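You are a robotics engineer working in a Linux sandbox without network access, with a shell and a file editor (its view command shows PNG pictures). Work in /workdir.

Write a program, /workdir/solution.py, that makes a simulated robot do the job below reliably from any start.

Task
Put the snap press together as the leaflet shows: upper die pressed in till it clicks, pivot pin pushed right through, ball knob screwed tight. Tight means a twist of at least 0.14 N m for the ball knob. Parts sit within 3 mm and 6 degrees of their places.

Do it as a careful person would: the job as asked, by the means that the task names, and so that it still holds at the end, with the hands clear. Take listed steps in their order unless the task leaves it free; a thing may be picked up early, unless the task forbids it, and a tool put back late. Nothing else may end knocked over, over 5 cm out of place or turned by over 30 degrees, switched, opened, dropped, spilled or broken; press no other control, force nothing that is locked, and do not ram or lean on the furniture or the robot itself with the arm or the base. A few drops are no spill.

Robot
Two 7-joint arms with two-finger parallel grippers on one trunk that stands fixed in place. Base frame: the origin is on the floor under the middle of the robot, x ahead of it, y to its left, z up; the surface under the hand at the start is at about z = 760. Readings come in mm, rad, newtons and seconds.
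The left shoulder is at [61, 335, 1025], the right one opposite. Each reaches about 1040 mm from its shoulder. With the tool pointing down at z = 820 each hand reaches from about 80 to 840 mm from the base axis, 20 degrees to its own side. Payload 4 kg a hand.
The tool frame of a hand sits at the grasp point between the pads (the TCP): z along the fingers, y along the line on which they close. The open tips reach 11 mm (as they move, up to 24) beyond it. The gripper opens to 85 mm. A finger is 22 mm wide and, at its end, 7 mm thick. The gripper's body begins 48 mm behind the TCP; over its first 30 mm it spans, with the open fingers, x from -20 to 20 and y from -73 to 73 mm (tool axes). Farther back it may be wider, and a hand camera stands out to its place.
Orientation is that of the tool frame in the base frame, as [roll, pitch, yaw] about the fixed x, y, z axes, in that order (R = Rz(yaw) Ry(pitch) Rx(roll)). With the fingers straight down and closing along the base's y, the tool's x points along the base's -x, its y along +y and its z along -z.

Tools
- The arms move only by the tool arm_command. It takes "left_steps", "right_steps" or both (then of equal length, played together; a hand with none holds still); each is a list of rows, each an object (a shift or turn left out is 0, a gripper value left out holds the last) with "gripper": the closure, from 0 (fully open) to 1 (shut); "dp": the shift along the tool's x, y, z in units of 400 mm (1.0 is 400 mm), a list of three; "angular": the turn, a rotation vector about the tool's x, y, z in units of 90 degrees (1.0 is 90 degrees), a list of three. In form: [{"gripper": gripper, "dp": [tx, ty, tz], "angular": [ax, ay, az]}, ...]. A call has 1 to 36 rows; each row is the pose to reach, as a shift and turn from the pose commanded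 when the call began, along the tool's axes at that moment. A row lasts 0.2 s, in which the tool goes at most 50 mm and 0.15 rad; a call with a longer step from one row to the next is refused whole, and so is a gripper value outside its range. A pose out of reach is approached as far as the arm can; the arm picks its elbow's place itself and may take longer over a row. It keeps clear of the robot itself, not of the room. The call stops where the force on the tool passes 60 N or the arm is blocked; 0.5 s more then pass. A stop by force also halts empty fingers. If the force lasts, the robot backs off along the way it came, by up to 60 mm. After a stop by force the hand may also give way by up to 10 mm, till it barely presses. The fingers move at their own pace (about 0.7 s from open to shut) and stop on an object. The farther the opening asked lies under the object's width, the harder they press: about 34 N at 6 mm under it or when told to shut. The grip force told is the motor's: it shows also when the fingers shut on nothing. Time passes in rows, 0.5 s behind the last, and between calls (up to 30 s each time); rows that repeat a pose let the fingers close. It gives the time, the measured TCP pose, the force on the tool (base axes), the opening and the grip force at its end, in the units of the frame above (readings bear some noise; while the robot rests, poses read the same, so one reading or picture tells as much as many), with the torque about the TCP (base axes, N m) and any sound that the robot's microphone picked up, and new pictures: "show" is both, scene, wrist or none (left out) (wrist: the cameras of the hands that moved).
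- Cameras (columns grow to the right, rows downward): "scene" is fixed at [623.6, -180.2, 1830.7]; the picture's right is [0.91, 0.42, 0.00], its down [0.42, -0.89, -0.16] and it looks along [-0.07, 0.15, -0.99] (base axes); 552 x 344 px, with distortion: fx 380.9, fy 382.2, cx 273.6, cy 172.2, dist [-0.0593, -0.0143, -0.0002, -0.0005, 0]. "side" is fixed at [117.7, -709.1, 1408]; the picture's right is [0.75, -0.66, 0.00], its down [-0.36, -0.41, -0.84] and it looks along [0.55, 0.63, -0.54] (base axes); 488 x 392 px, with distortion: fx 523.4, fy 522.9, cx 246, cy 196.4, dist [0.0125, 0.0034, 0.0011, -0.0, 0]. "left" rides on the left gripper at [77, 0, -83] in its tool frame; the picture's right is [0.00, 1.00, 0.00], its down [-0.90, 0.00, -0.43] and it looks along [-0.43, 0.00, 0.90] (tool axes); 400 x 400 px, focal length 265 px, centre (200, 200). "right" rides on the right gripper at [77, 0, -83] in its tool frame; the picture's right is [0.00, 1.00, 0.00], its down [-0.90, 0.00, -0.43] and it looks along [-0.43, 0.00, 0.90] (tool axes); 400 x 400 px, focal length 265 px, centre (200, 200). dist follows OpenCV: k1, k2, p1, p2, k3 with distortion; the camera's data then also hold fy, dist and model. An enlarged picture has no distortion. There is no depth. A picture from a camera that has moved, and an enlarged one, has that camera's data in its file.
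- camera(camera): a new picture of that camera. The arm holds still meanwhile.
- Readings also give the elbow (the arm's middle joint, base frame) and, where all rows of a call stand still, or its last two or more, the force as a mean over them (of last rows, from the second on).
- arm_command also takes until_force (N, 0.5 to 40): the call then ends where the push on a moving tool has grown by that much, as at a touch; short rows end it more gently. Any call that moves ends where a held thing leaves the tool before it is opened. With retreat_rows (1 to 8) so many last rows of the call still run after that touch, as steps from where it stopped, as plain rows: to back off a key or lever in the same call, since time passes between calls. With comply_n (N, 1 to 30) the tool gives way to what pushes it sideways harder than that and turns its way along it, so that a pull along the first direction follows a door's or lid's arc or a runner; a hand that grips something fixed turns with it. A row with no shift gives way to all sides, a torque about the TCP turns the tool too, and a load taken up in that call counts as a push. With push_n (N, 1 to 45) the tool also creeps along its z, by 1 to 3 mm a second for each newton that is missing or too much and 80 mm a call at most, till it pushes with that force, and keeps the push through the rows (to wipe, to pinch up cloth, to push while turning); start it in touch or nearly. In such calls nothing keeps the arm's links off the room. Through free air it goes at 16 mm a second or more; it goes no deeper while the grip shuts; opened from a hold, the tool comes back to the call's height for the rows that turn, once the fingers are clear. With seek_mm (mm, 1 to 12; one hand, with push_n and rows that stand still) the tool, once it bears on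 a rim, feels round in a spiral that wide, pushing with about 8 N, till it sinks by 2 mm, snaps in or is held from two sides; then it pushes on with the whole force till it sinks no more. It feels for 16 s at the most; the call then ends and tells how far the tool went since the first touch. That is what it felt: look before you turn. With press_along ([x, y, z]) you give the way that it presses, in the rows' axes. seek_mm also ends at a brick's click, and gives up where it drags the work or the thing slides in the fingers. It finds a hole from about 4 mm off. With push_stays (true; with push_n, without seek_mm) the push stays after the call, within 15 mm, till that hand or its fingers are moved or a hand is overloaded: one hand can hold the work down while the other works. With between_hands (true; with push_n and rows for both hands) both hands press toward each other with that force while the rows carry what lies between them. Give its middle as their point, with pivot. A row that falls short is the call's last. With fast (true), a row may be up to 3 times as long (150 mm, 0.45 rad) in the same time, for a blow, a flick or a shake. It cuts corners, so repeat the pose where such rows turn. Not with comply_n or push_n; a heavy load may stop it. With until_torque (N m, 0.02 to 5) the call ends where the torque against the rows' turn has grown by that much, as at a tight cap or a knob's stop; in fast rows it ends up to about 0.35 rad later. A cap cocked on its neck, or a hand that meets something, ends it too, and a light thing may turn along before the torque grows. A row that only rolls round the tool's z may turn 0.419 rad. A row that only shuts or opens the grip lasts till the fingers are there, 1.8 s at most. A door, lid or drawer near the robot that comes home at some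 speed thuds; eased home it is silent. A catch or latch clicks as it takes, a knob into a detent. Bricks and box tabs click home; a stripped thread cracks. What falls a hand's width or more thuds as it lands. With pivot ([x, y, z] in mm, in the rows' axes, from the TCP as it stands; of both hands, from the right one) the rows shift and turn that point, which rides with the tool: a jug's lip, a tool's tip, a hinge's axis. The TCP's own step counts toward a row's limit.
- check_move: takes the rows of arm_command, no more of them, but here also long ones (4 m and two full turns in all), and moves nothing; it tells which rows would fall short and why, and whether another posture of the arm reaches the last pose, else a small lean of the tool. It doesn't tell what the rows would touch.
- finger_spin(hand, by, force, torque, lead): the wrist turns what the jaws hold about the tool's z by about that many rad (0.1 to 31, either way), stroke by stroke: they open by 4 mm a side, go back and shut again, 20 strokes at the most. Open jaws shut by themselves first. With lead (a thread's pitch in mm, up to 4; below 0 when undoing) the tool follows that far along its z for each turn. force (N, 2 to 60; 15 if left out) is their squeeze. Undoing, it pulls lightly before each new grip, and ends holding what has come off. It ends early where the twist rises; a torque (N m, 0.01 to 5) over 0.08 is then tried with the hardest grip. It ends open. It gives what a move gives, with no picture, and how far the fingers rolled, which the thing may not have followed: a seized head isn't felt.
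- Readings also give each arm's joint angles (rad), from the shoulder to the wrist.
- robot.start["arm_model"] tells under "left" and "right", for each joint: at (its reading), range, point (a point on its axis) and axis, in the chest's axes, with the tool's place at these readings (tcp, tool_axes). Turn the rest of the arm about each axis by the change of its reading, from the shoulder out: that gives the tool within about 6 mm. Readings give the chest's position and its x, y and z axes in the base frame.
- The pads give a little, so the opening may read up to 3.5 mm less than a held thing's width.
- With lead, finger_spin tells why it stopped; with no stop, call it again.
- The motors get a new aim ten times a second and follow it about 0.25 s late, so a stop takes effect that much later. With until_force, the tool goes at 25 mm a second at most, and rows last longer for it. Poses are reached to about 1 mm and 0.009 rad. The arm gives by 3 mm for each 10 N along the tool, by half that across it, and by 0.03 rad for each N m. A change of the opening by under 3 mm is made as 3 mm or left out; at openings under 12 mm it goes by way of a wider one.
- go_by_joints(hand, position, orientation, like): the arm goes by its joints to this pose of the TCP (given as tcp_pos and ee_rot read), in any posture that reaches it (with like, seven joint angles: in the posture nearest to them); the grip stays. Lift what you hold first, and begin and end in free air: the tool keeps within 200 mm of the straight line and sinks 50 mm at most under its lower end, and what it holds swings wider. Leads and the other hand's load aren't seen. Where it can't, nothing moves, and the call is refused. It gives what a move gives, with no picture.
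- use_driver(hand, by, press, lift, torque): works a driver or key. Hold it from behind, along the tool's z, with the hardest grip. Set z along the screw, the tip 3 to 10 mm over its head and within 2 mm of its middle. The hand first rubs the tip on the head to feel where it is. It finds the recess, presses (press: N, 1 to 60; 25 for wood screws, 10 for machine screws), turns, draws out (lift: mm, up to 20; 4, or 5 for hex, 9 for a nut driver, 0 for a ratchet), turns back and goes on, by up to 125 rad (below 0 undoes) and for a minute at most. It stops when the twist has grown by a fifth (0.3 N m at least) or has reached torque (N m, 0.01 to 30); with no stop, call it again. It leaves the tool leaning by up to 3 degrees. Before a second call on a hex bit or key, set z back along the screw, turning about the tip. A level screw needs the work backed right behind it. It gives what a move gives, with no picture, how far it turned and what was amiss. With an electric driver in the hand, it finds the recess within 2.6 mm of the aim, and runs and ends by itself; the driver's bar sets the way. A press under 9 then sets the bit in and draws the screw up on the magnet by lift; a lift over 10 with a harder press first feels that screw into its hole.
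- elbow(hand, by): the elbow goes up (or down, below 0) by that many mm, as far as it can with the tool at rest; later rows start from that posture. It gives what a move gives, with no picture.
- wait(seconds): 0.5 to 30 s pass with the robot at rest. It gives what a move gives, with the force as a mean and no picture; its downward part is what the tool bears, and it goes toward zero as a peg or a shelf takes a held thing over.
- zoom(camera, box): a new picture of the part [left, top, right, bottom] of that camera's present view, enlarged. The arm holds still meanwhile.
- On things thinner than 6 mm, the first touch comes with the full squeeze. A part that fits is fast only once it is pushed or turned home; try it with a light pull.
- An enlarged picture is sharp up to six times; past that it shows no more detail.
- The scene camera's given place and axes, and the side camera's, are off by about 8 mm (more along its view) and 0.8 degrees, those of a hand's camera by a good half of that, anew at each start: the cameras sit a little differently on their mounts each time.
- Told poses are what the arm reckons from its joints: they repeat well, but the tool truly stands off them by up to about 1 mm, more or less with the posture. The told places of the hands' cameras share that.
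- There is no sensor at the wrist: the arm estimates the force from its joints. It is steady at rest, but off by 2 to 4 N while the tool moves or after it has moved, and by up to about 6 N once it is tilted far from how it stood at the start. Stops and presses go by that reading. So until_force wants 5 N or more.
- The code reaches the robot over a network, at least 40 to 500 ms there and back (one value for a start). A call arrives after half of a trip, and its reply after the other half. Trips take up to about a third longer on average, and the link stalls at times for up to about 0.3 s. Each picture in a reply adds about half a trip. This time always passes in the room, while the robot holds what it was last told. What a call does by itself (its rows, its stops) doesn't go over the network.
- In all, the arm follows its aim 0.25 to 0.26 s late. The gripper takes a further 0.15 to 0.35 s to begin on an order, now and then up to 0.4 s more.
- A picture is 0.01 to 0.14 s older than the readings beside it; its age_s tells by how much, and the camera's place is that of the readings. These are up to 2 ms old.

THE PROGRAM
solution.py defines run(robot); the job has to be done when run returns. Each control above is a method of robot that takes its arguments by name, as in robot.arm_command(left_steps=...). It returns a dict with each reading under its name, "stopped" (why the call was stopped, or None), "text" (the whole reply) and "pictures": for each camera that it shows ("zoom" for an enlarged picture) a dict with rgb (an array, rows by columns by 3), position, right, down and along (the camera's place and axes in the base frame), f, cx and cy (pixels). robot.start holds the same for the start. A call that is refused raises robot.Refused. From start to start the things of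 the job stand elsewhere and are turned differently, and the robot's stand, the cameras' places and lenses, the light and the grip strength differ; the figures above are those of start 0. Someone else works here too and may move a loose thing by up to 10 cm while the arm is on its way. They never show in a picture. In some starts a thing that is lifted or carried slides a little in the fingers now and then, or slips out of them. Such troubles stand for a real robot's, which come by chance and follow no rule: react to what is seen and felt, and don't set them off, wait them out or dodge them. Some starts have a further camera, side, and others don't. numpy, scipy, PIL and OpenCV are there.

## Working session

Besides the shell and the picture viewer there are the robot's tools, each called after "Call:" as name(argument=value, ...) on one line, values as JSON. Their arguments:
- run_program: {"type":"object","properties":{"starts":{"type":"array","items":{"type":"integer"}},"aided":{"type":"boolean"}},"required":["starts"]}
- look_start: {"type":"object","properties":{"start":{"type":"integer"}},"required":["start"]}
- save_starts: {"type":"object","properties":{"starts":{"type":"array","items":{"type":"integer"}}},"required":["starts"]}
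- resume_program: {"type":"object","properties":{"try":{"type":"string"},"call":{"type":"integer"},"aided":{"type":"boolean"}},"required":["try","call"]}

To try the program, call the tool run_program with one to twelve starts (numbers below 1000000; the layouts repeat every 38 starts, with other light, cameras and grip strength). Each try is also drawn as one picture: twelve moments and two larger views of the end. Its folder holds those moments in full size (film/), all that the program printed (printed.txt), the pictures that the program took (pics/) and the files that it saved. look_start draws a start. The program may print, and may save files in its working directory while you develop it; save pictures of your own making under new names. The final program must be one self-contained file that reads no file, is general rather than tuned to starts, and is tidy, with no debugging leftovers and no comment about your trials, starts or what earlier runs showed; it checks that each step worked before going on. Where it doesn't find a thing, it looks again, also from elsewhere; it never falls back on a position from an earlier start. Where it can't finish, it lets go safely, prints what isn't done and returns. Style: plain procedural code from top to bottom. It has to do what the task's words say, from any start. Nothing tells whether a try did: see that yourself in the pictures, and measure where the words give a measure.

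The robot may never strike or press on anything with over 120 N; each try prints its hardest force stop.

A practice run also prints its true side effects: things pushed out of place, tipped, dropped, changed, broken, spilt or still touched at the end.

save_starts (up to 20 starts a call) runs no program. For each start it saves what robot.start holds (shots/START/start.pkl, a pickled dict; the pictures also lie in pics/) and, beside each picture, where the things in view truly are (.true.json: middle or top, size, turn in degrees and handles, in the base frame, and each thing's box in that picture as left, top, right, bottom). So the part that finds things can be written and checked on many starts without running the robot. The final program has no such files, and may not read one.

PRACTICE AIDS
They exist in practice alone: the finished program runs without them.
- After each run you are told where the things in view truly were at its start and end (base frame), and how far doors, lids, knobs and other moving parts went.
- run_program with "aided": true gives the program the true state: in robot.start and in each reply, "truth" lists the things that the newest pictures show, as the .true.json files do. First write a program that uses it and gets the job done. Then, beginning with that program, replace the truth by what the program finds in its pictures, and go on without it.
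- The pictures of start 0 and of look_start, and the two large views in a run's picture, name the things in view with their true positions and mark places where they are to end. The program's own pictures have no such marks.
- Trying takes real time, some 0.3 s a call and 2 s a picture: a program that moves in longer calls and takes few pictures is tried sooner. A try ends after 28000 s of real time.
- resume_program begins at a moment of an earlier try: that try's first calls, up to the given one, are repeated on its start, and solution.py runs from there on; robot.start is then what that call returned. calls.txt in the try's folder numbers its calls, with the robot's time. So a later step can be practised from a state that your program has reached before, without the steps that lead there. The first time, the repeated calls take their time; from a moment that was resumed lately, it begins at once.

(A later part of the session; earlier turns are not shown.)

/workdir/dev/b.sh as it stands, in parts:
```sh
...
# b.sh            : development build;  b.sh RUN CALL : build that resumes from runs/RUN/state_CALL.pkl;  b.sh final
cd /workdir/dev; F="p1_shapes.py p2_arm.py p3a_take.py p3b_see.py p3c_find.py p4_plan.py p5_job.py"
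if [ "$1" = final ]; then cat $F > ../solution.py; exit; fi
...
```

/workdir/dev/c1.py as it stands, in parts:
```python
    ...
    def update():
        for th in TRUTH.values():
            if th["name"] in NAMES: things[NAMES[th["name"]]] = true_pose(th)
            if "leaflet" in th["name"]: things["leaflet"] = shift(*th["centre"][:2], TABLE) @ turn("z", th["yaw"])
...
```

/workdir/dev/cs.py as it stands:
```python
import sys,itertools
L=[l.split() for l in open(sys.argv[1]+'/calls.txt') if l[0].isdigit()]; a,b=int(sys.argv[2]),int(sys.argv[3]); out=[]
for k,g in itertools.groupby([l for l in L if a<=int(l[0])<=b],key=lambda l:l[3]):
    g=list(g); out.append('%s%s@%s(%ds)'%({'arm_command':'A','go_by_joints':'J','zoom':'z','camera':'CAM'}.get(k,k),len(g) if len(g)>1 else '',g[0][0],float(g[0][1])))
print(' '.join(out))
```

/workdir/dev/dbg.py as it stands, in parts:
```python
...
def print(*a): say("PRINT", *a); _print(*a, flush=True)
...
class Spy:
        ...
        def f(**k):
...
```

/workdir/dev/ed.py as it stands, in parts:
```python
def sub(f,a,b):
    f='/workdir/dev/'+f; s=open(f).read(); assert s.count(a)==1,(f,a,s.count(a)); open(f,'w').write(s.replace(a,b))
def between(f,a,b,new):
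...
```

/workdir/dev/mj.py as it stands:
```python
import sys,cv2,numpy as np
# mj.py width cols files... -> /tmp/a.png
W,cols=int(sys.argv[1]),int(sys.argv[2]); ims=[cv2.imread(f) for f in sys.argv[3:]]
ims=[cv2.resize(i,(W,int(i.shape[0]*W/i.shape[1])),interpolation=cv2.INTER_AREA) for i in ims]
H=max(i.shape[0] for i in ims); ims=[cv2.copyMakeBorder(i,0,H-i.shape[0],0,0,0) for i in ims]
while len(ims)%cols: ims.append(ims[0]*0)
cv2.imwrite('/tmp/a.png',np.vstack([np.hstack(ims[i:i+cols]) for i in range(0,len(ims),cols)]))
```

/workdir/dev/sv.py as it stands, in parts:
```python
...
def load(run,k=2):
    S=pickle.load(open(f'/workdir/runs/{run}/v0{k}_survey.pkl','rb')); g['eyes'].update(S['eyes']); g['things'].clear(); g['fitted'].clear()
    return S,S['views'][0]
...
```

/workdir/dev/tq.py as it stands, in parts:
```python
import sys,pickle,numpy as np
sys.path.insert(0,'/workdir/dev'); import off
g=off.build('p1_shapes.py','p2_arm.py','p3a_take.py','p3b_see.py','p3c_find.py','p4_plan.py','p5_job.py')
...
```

View /tmp/a.png

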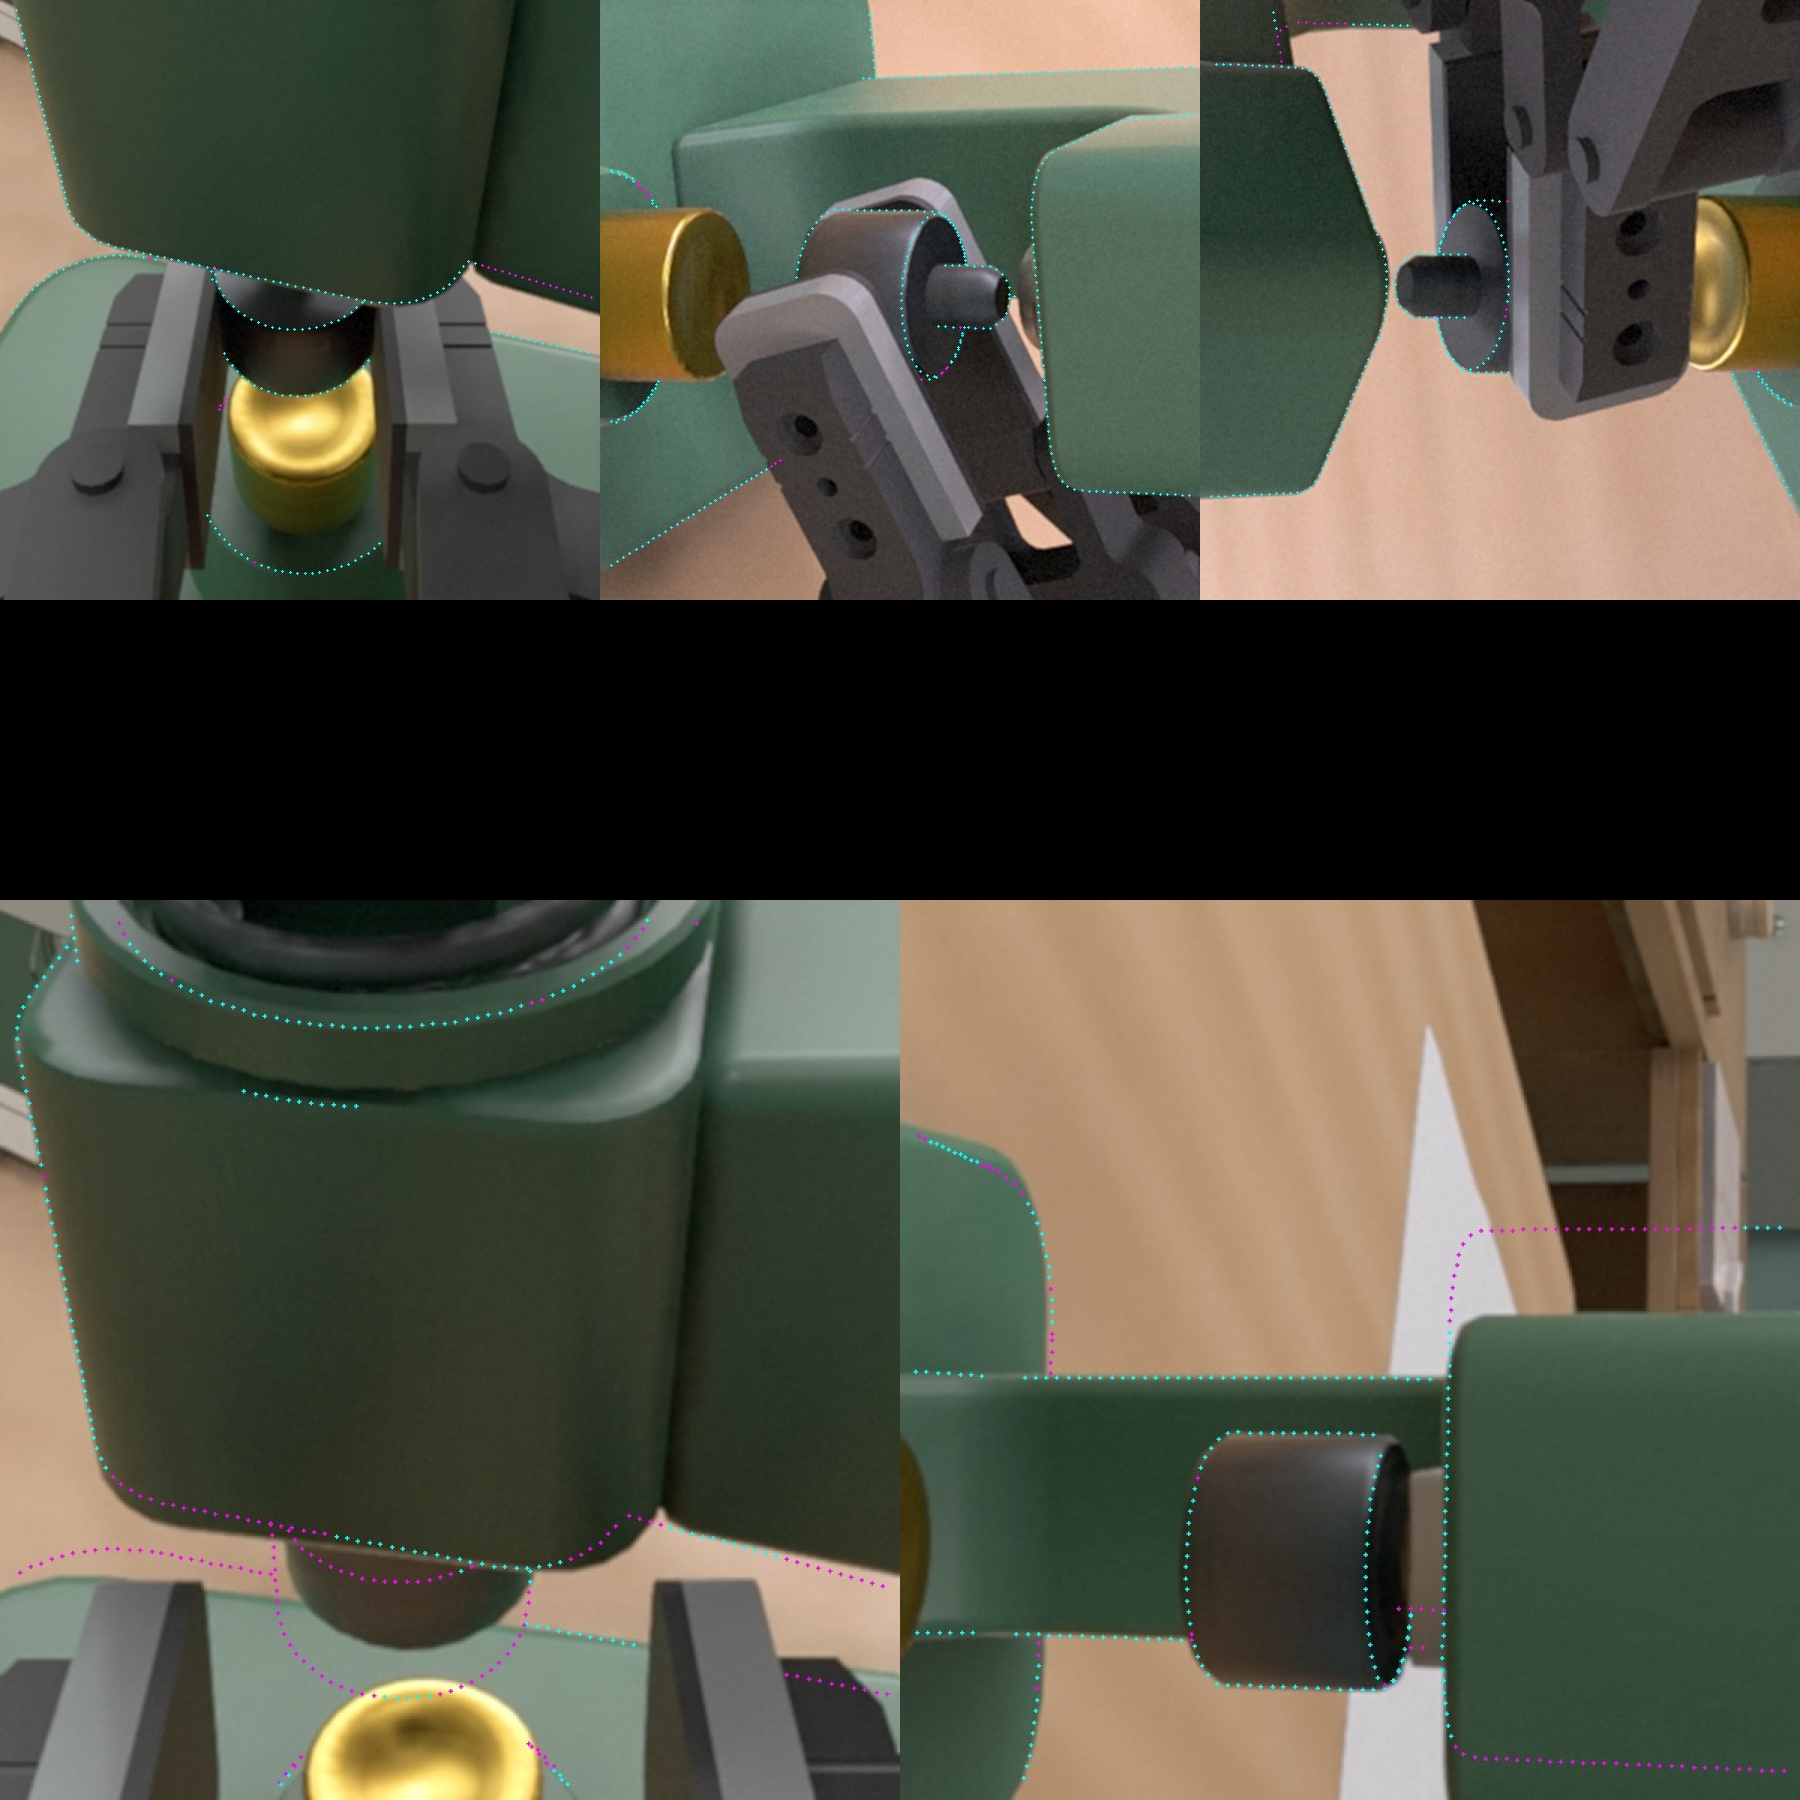

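```bash
cd /workdir/runs; for n in 31 33 37; do ls 054_start$n/pics | grep png | sed 's/_zoom.png//; s/.png//' | awk '$1+0>120 && $1+0<300' | tr '\n' ' '; echo; done; python3 ../dev/cs.py 054_start31 0 20;  ls 054_start31/pics | grep png | head -14 | tr '\n' ' '
```

```text
125 139 152 162 166 173 190_scene 191 192 193 194 195 200 203 206 211 223 226 236 257 270 281 299 
128 139 150 166 174 177 179 184 195_scene 196 197 198 199 200 203 206 210 216 222 226 238 240 248 273 283 291 
128 132 136 151 167 176 180 190 220 224 230 248 253 261 264 272 
J6@1(1s) CAM@7(10s) z5@8(11s) J5@13(33s) z@18(41s) J2@19(45s)
000_left.png 000_right.png 000_scene.png 000_side.png 009_scene.png 010_zoom.png 011_zoom.png 012_zoom.png 013_zoom.png 014_zoom.png 022_zoom.png 026_zoom.png 033_zoom.png 035_zoom.png 
```

```bash
cd /workdir/runs; cat > ../dev/pc.py <<'E'
import sys,glob
def pics(run):
    calls=[int(l.split()[0]) for l in open(run+'/calls.txt') if l.split()[3] in('zoom','camera')]
    files=sorted((f for f in glob.glob(run+'/pics/*.png') if '/000_' not in f),key=lambda f:int(f.split('/')[-1].split('_')[0]))
    assert len(calls)==len(files),(len(calls),len(files)); return dict(zip(calls,files))
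if __name__=='__main__':
    P=pics(sys.argv[1]); print(*[P[int(c)] for c in sys.argv[2:]])
E
python3 ../dev/mj.py 300 5 $(python3 ../dev/pc.py 054_start31 138 144 191 194 203) $(python3 ../dev/pc.py 054_start33 149 153 203 205 212) $(python3 ../dev/pc.py 054_start37 213 218 267 271 274) && cp /tmp/a.png /tmp/c.png
```

```text
(no output)
```

View /tmp/c.png

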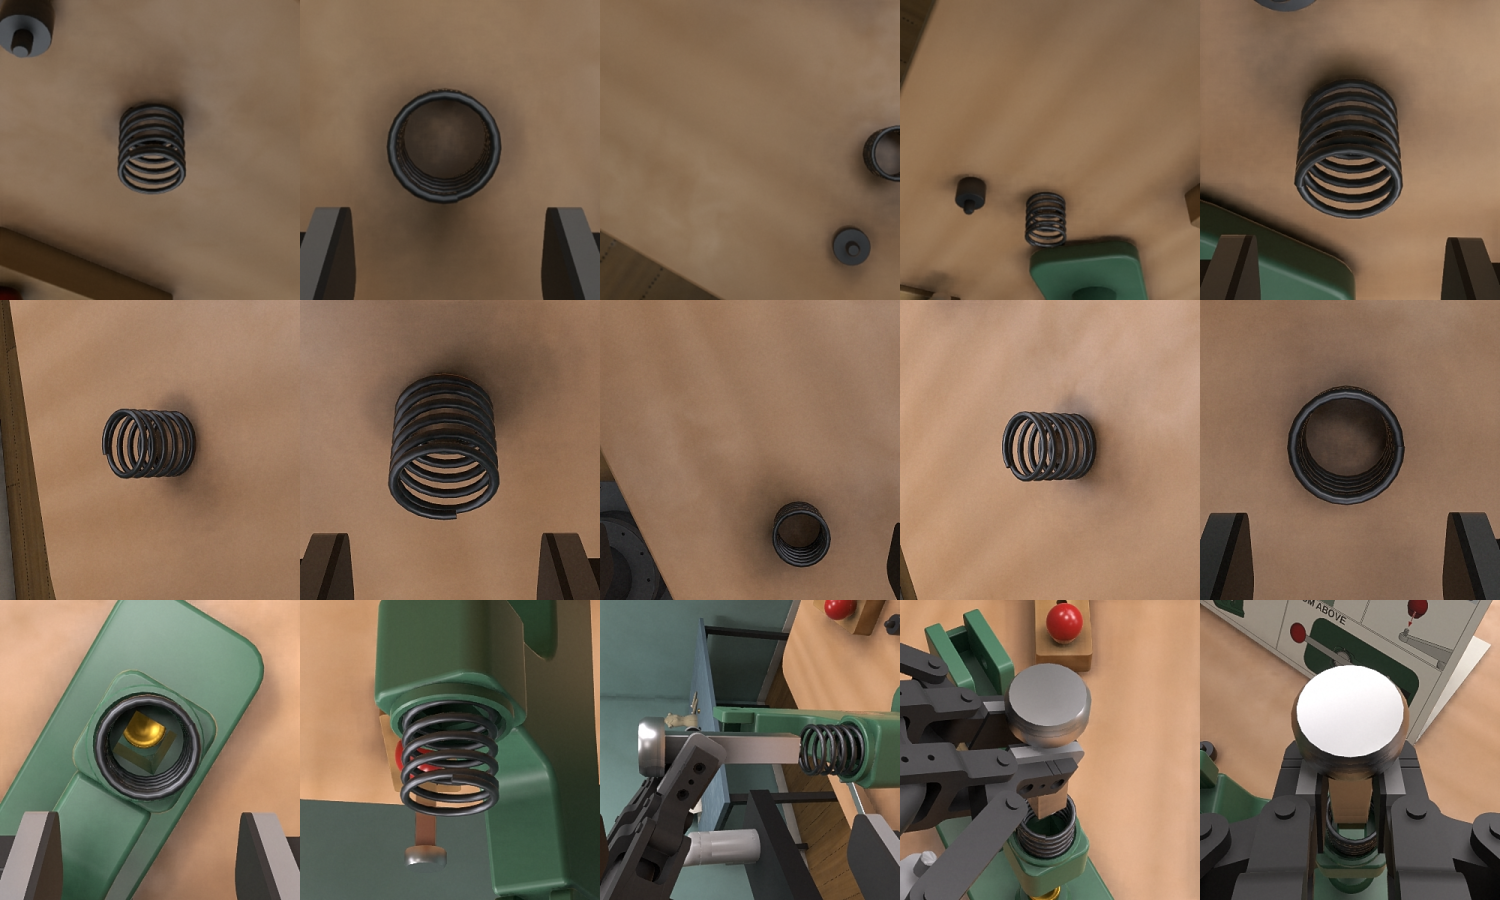

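```bash
cd /workdir/runs; python3 ../dev/mj.py 300 5 $(python3 ../dev/pc.py 054_start32 456 477 478 543 546 551 560 603 604 643 650 657 731 738 744 780 788 798 858 861) && cp /tmp/a.png /tmp/d.png; sed -n '/^def low_postures/,/^def find_way/p' ../dev/p2_arm.py; sed -n '/^def recognise(/,/^def add_/p' ../dev/p3b_see.py
```

```text
def low_postures(hand, start, goal, count=70):
    """Postures between start and goal that have the held part just over the table, as upright as it is at the goal."""
    carried, balls = held[hand][1], tool_balls(hand)
    shares = chance.uniform(-0.15, 1.15, (count, 1)).clip(0, 1)
    angles = start + shares * (goal - start)
    first, last = forward(arms[hand], [start, goal])[0] @ carried
    parts = forward(arms[hand], angles)[0] @ carried
    ups = parts[:, :3, :3] @ last[2, :3]
    righting = unit(np.cross(ups, UP) + 1e-9) * np.radians(degrees_between(ups, np.array(UP)))[:, None]
    parts[:, :3, :3] = Rotation.from_rotvec(righting).as_matrix() @ parts[:, :3, :3]
    parts[:, :3, 3] = first[:3, 3] + shares * (last - first)[:3, 3] + chance.normal(0, 55, (count, 3))
    tools = parts @ inv(carried)
    tools[:, 2, 3] += TABLE + 28 + chance.exponential(25, count) - (placed(tools, balls[:, :3])[..., 2] - balls[:, 3]).min(1)
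    return exact_postures(hand, tools, angles)


def find_way(hand, start, goal, obstacles):
def recognise(name, views, middle, reach, known, guesses=()):
    """The pose of a thing that rests in a plain way within reach of middle, and how well the views bear it out."""
    best, most = (None, 0), 0
    found = candidates(name, views[-1], middle, reach, ~covered(views[-1], rivals(name, known)))
    likely = [(score, rough) for score, rough in found[:5] if score > max(0.15, found[0][0] - 0.3)]
    for score, rough in likely + [(max(found[0][0] - 0.1, 0), guess) for guess in guesses]:
        spread = STANDING if rough[2, 2] > 0.999 and name != "lever" else LYING
        copies = [dict(view) for view in views]
        pose = refined(name, rough, copies, known, spread)
        share, length = borne_out(name, {**known, name: pose}, copies)
        merit = (share - 0.4) * length * (score + 0.5)
        if merit > most:
            best, most = (pose, share), merit
    return best


def scan(name, views, poses, offsets, count):
    """Of all these poses, each moved by all the offsets, a few unlike ones whose outlines best meet the views' edges."""
    middle, layouts, found = middle_of(name, poses[0]), [], []
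    for view in views:
        pixel = norm(middle - eye_of(view)[:3, 3]) / view["f"]
        step = max(1, int(1.6 / pixel))
        near = np.exp(-0.5 * (edge_maps(view)[2][..., ::step, ::step] * np.float32(pixel / 5 / 2)) ** 2).mean(0)
        near = np.pad([layer - 0.6 * cv2.GaussianBlur(layer, (0, 0), 8 / pixel / step) for layer in near], ((0, 0), (201, 201), (201, 201)))
        moves = np.round((pixels(view, middle + offsets) - pixels(view, middle[None])) / step).clip(-200, 200).astype(int)
        moves, index = np.unique(moves @ (1, near.shape[2]), return_inverse=True)
        layouts.append(({**view, "robot": view["robot"][view["robot"][:, 3] > 20]}, pixel, step, near, moves, index))
    for pose in poses:
        scores = np.where(lowest(name, pose) + offsets[:, 2] > TABLE - 3, 0.0, -9.0)
        for view, pixel, step, near, moves, index in layouts:
            points, ways = outline(name, {name: pose}, view, 3 / pixel)
            if len(points) > 8:
                spots, normals, _ = across(view, points, ways)
                columns, rows = (np.round(spots / step).astype(int) + 201).T
                scores += near.take(np.ravel_multi_index((direction_of(normals), rows, columns), near.shape)[:, None] + moves).mean(0)[index]
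        found.append((scores.max(), shift(*offsets[scores.argmax()]) @ pose))
    picks, ends = [], corners(name, LEVEL) * (1 if name == "lever" else UP)
    for _, pose in sorted(found, key=lambda entry: -entry[0]):
        if len(picks) < count and all(abs(placed(pose - other, ends)).max() > 6 for other in picks):
            picks.append(pose)
    return picks


def attitudes(name):
    """Turns that between them cover every way in which the part may lie."""
    count = int(np.clip(np.ptp(corners(name, LEVEL), axis=0).max() ** 2 / 22, 80, 600))
    rolls = {"lever": [turn("z", angle) @ FLAT for angle in (0, 90, 180, 270)], "ram": [LEVEL, turn("z", 45)]}.get(name, [LEVEL])
    tilts = np.degrees(np.arccos(np.linspace(1, 0 if name == "spring" else -1, count)))
    return [turn("z", 137.5 * k) @ turn("y", tilt) @ roll for k, tilt in enumerate(tilts) for roll in rolls]


def tint(name, pose, view):
    """How much more of the part's colour shows inside its outline than round about."""
    whole = draw(view["rgb"].shape[:2], [pixels(view, placed(pose, piece["points"])) for piece in SHAPES[name]["solids"]])
    band = grown(whole, 5 * view["f"] / norm(pose[:3, 3] - eye_of(view)[:3, 3])) & (whole == 0)
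    colour = colours(view)[LOOKS[name][0]]
    return (colour * whole).sum() / (whole.sum() + 1) - 0.5 * (colour * band).sum() / (band.sum() + 1)


def recognise_fallen(name, views, middle, reach, known, guesses=()):
    """The pose of a part that may lie or lean in any way within reach of middle, and how well the views bear it out."""
    centre, size = np.r_[middle[:2], max(TABLE + 25, middle[2] - 30)], np.ptp(corners(name, LEVEL), axis=0)
    steps = np.arange(-reach, reach + 1, 2.0)
    offsets = grid(steps, steps, np.arange(-20, 50, 2.0))
    gaps = room_gap((centre + offsets)[:, None], np.zeros(1), known)
    offsets = offsets[(gaps < max(size) / 2 + 4) & (gaps > -2)]
    poses = [shift(*centre) @ attitude @ shift(*-middle_of(name, LEVEL)) for attitude in attitudes(name)]
    best, most = (None, 0), 0
    for rough in scan(name, views, poses, offsets, 10) + list(guesses):
        copies = [dict(view) for view in views]
        pose = refined(name, refined(name, rough, copies, known, FALLEN), copies, known, FALLEN / 2)
        share, length = borne_out(name, {**known, name: pose}, copies)
        colour = np.mean([tint(name, pose, view) for view in views])
        merit = (share - 0.4) * length ** 0.5 * (colour + 0.3)
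        if merit > most and colour > 0.1 and lowest(name, pose) > TABLE - 4:
            best, most = (pose, share), merit
    return best


def add_cradle():
```

View /tmp/d.png

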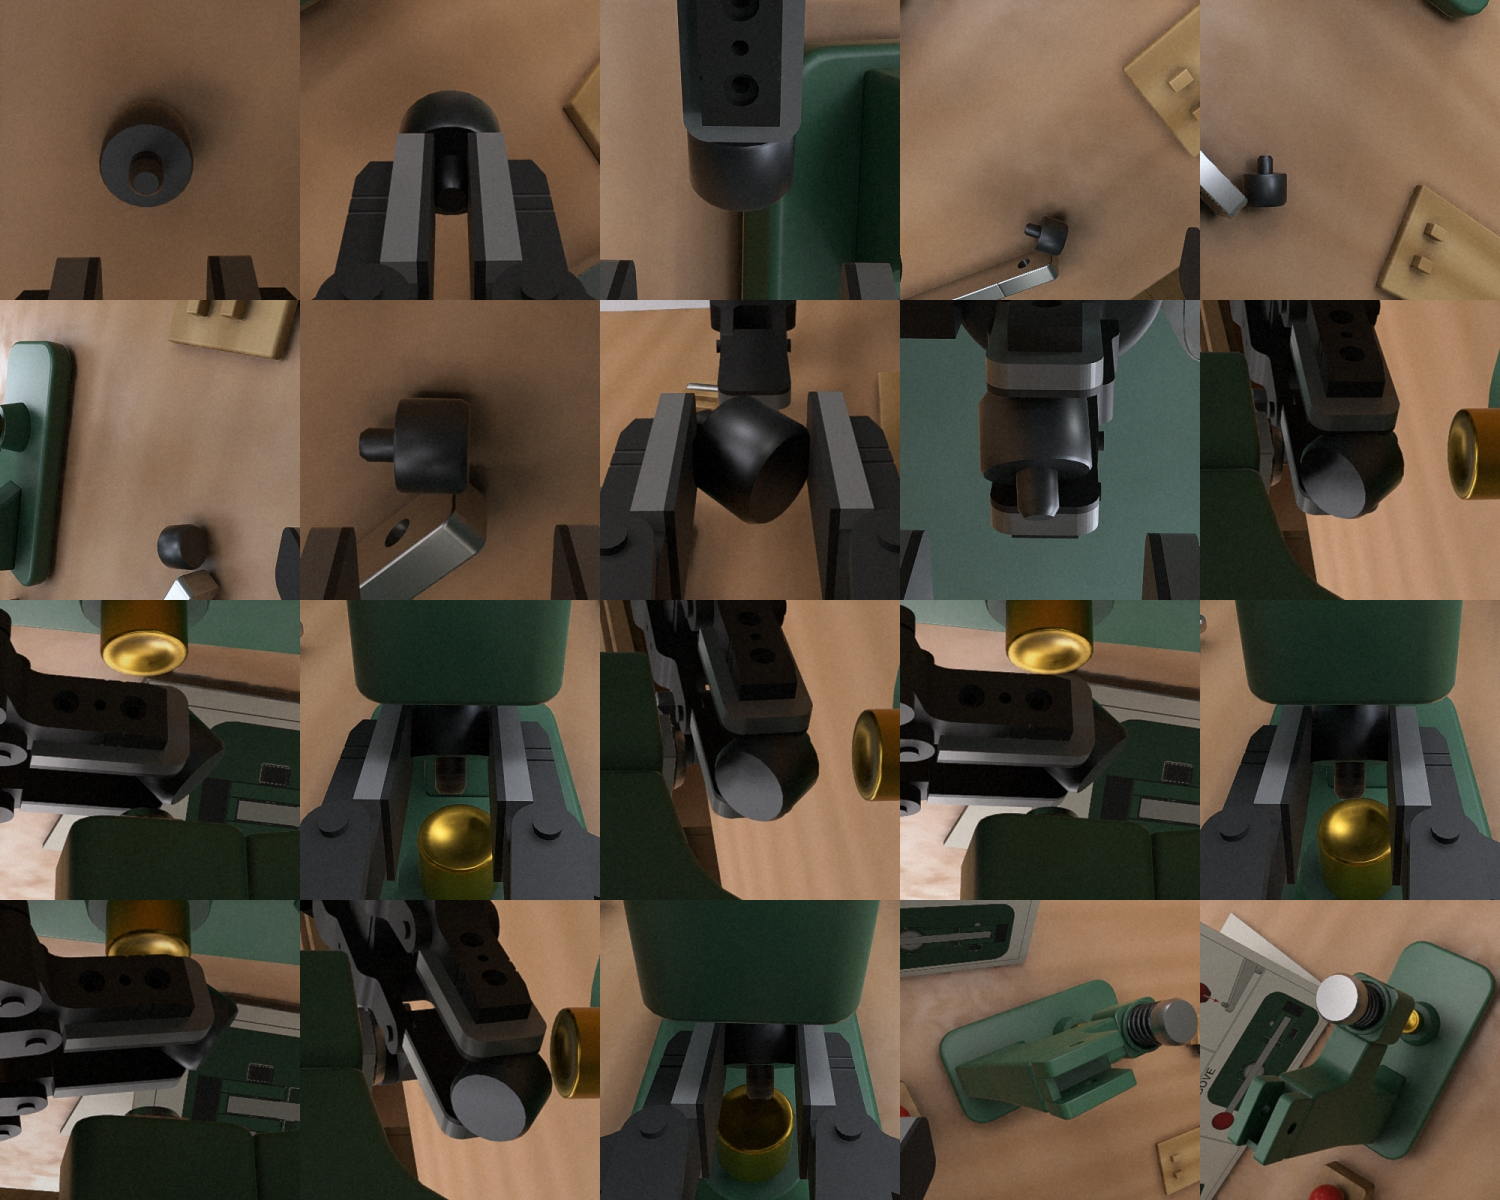

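```bash
cd /workdir/dev; cat > sh.py <<'E'
import sys,glob,pickle,numpy as np
sys.path.insert(0,'/workdir/dev')
g={}; exec(''.join(open('/workdir/dev/'+f).read() for f in 'p1_shapes.py p2_arm.py p3a_take.py p3b_see.py p3c_find.py p4_plan.py p5_job.py'.split()),g)
if __name__=='__main__':
  R={}
  for f in sorted(glob.glob('/workdir/runs/05[15]_*/v*_m_*.pkl')+glob.glob('/workdir/runs/047_*/v*_m_*.pkl')):
    S=pickle.load(open(f,'rb')); tag=f.split('_m_')[1][:-4]
    name=[n for n in g['SEATS'] if n.replace(' ','')==tag][0]
    if name not in [h[0] for h in S['held'].values()] or len(S['views'])<2: continue
    g['eyes'].update(S['eyes'])
    sh,ln=g['borne_out'](name,S['poses'],S['views']); R.setdefault(name,[]).append((round(sh,2),int(ln),f.split('/')[-2][4:]+'/'+f.split('/')[-1][:3]))
  for n,v in R.items(): v.sort(); print(n,len(v),'median',v[len(v)//2][:2],[(float(a),b,c) for a,b,c in v[:4]])
E
time python3 sh.py; sed -n '/^def support/,/^def snap/p' p3b_see.py | head -40
```

```text
lower die 27 median (np.float64(0.95), 220) [(0.82, 250, 'start58/v08'), (0.9, 256, 'start61/v06'), (0.91, 252, 'start58/v06'), (0.91, 264, 'start24/v12')]
spring 19 median (np.float64(0.85), 274) [(0.79, 267, 'start59/v16'), (0.81, 268, 'start97/v09'), (0.81, 283, 'start25/v09'), (0.82, 263, 'start36/v09')]
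ram 26 median (np.float64(0.91), 861) [(0.83, 876, 'start61/v13'), (0.83, 1282, 'start24/v22'), (0.85, 945, 'start103/v23'), (0.85, 1091, 'start27/v14')]
upper die 43 median (np.float64(0.94), 286) [(0.69, 272, 'start23/v25'), (0.88, 317, 'start61/v18'), (0.89, 152, 'start27/v37'), (0.91, 128, 'start28/v27')]
lever 25 median (np.float64(0.94), 1768) [(0.88, 715, 'start65/v22'), (0.88, 778, 'start103/v32'), (0.88, 2047, 'start61/v67'), (0.89, 1924, 'start61/v40')]
pin 15 median (np.float64(0.94), 333) [(0.9, 289, 'start25/v24'), (0.91, 285, 'start23/v31'), (0.92, 290, 'start61/v77'), (0.92, 358, 'start22/v41')]
knob 16 median (np.float64(0.96), 259) [(0.94, 247, 'start22/v44'), (0.94, 253, 'start61/v80'), (0.94, 264, 'start23/v34'), (0.95, 231, 'start58/v35')]
def support(name, poses, view):
    """The share of the thing's outline that the view bears out, and the length of that outline in mm."""
    points, ways = outline(name, poses, view)
    if len(points) < 8:
        return 0.0, 0.0
    spots, normals, sizes = across(view, points, ways)
    return float(np.mean(edge_gaps(view, spots, normals)[0] < 1 + 0.4 / sizes)), 5 * sizes.sum()


def borne_out(name, poses, views):
    """The share of the thing's outline that the views bear out together, and the length of that outline."""
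    shares, lengths = np.array([support(name, poses, view) for view in views]).T
    return shares @ lengths / (lengths.sum() + 5), lengths.sum()


def snap(name, poses, views, axes, spread):
real	0m20.765s
user	0m17.758s
sys	0m1.290s
```

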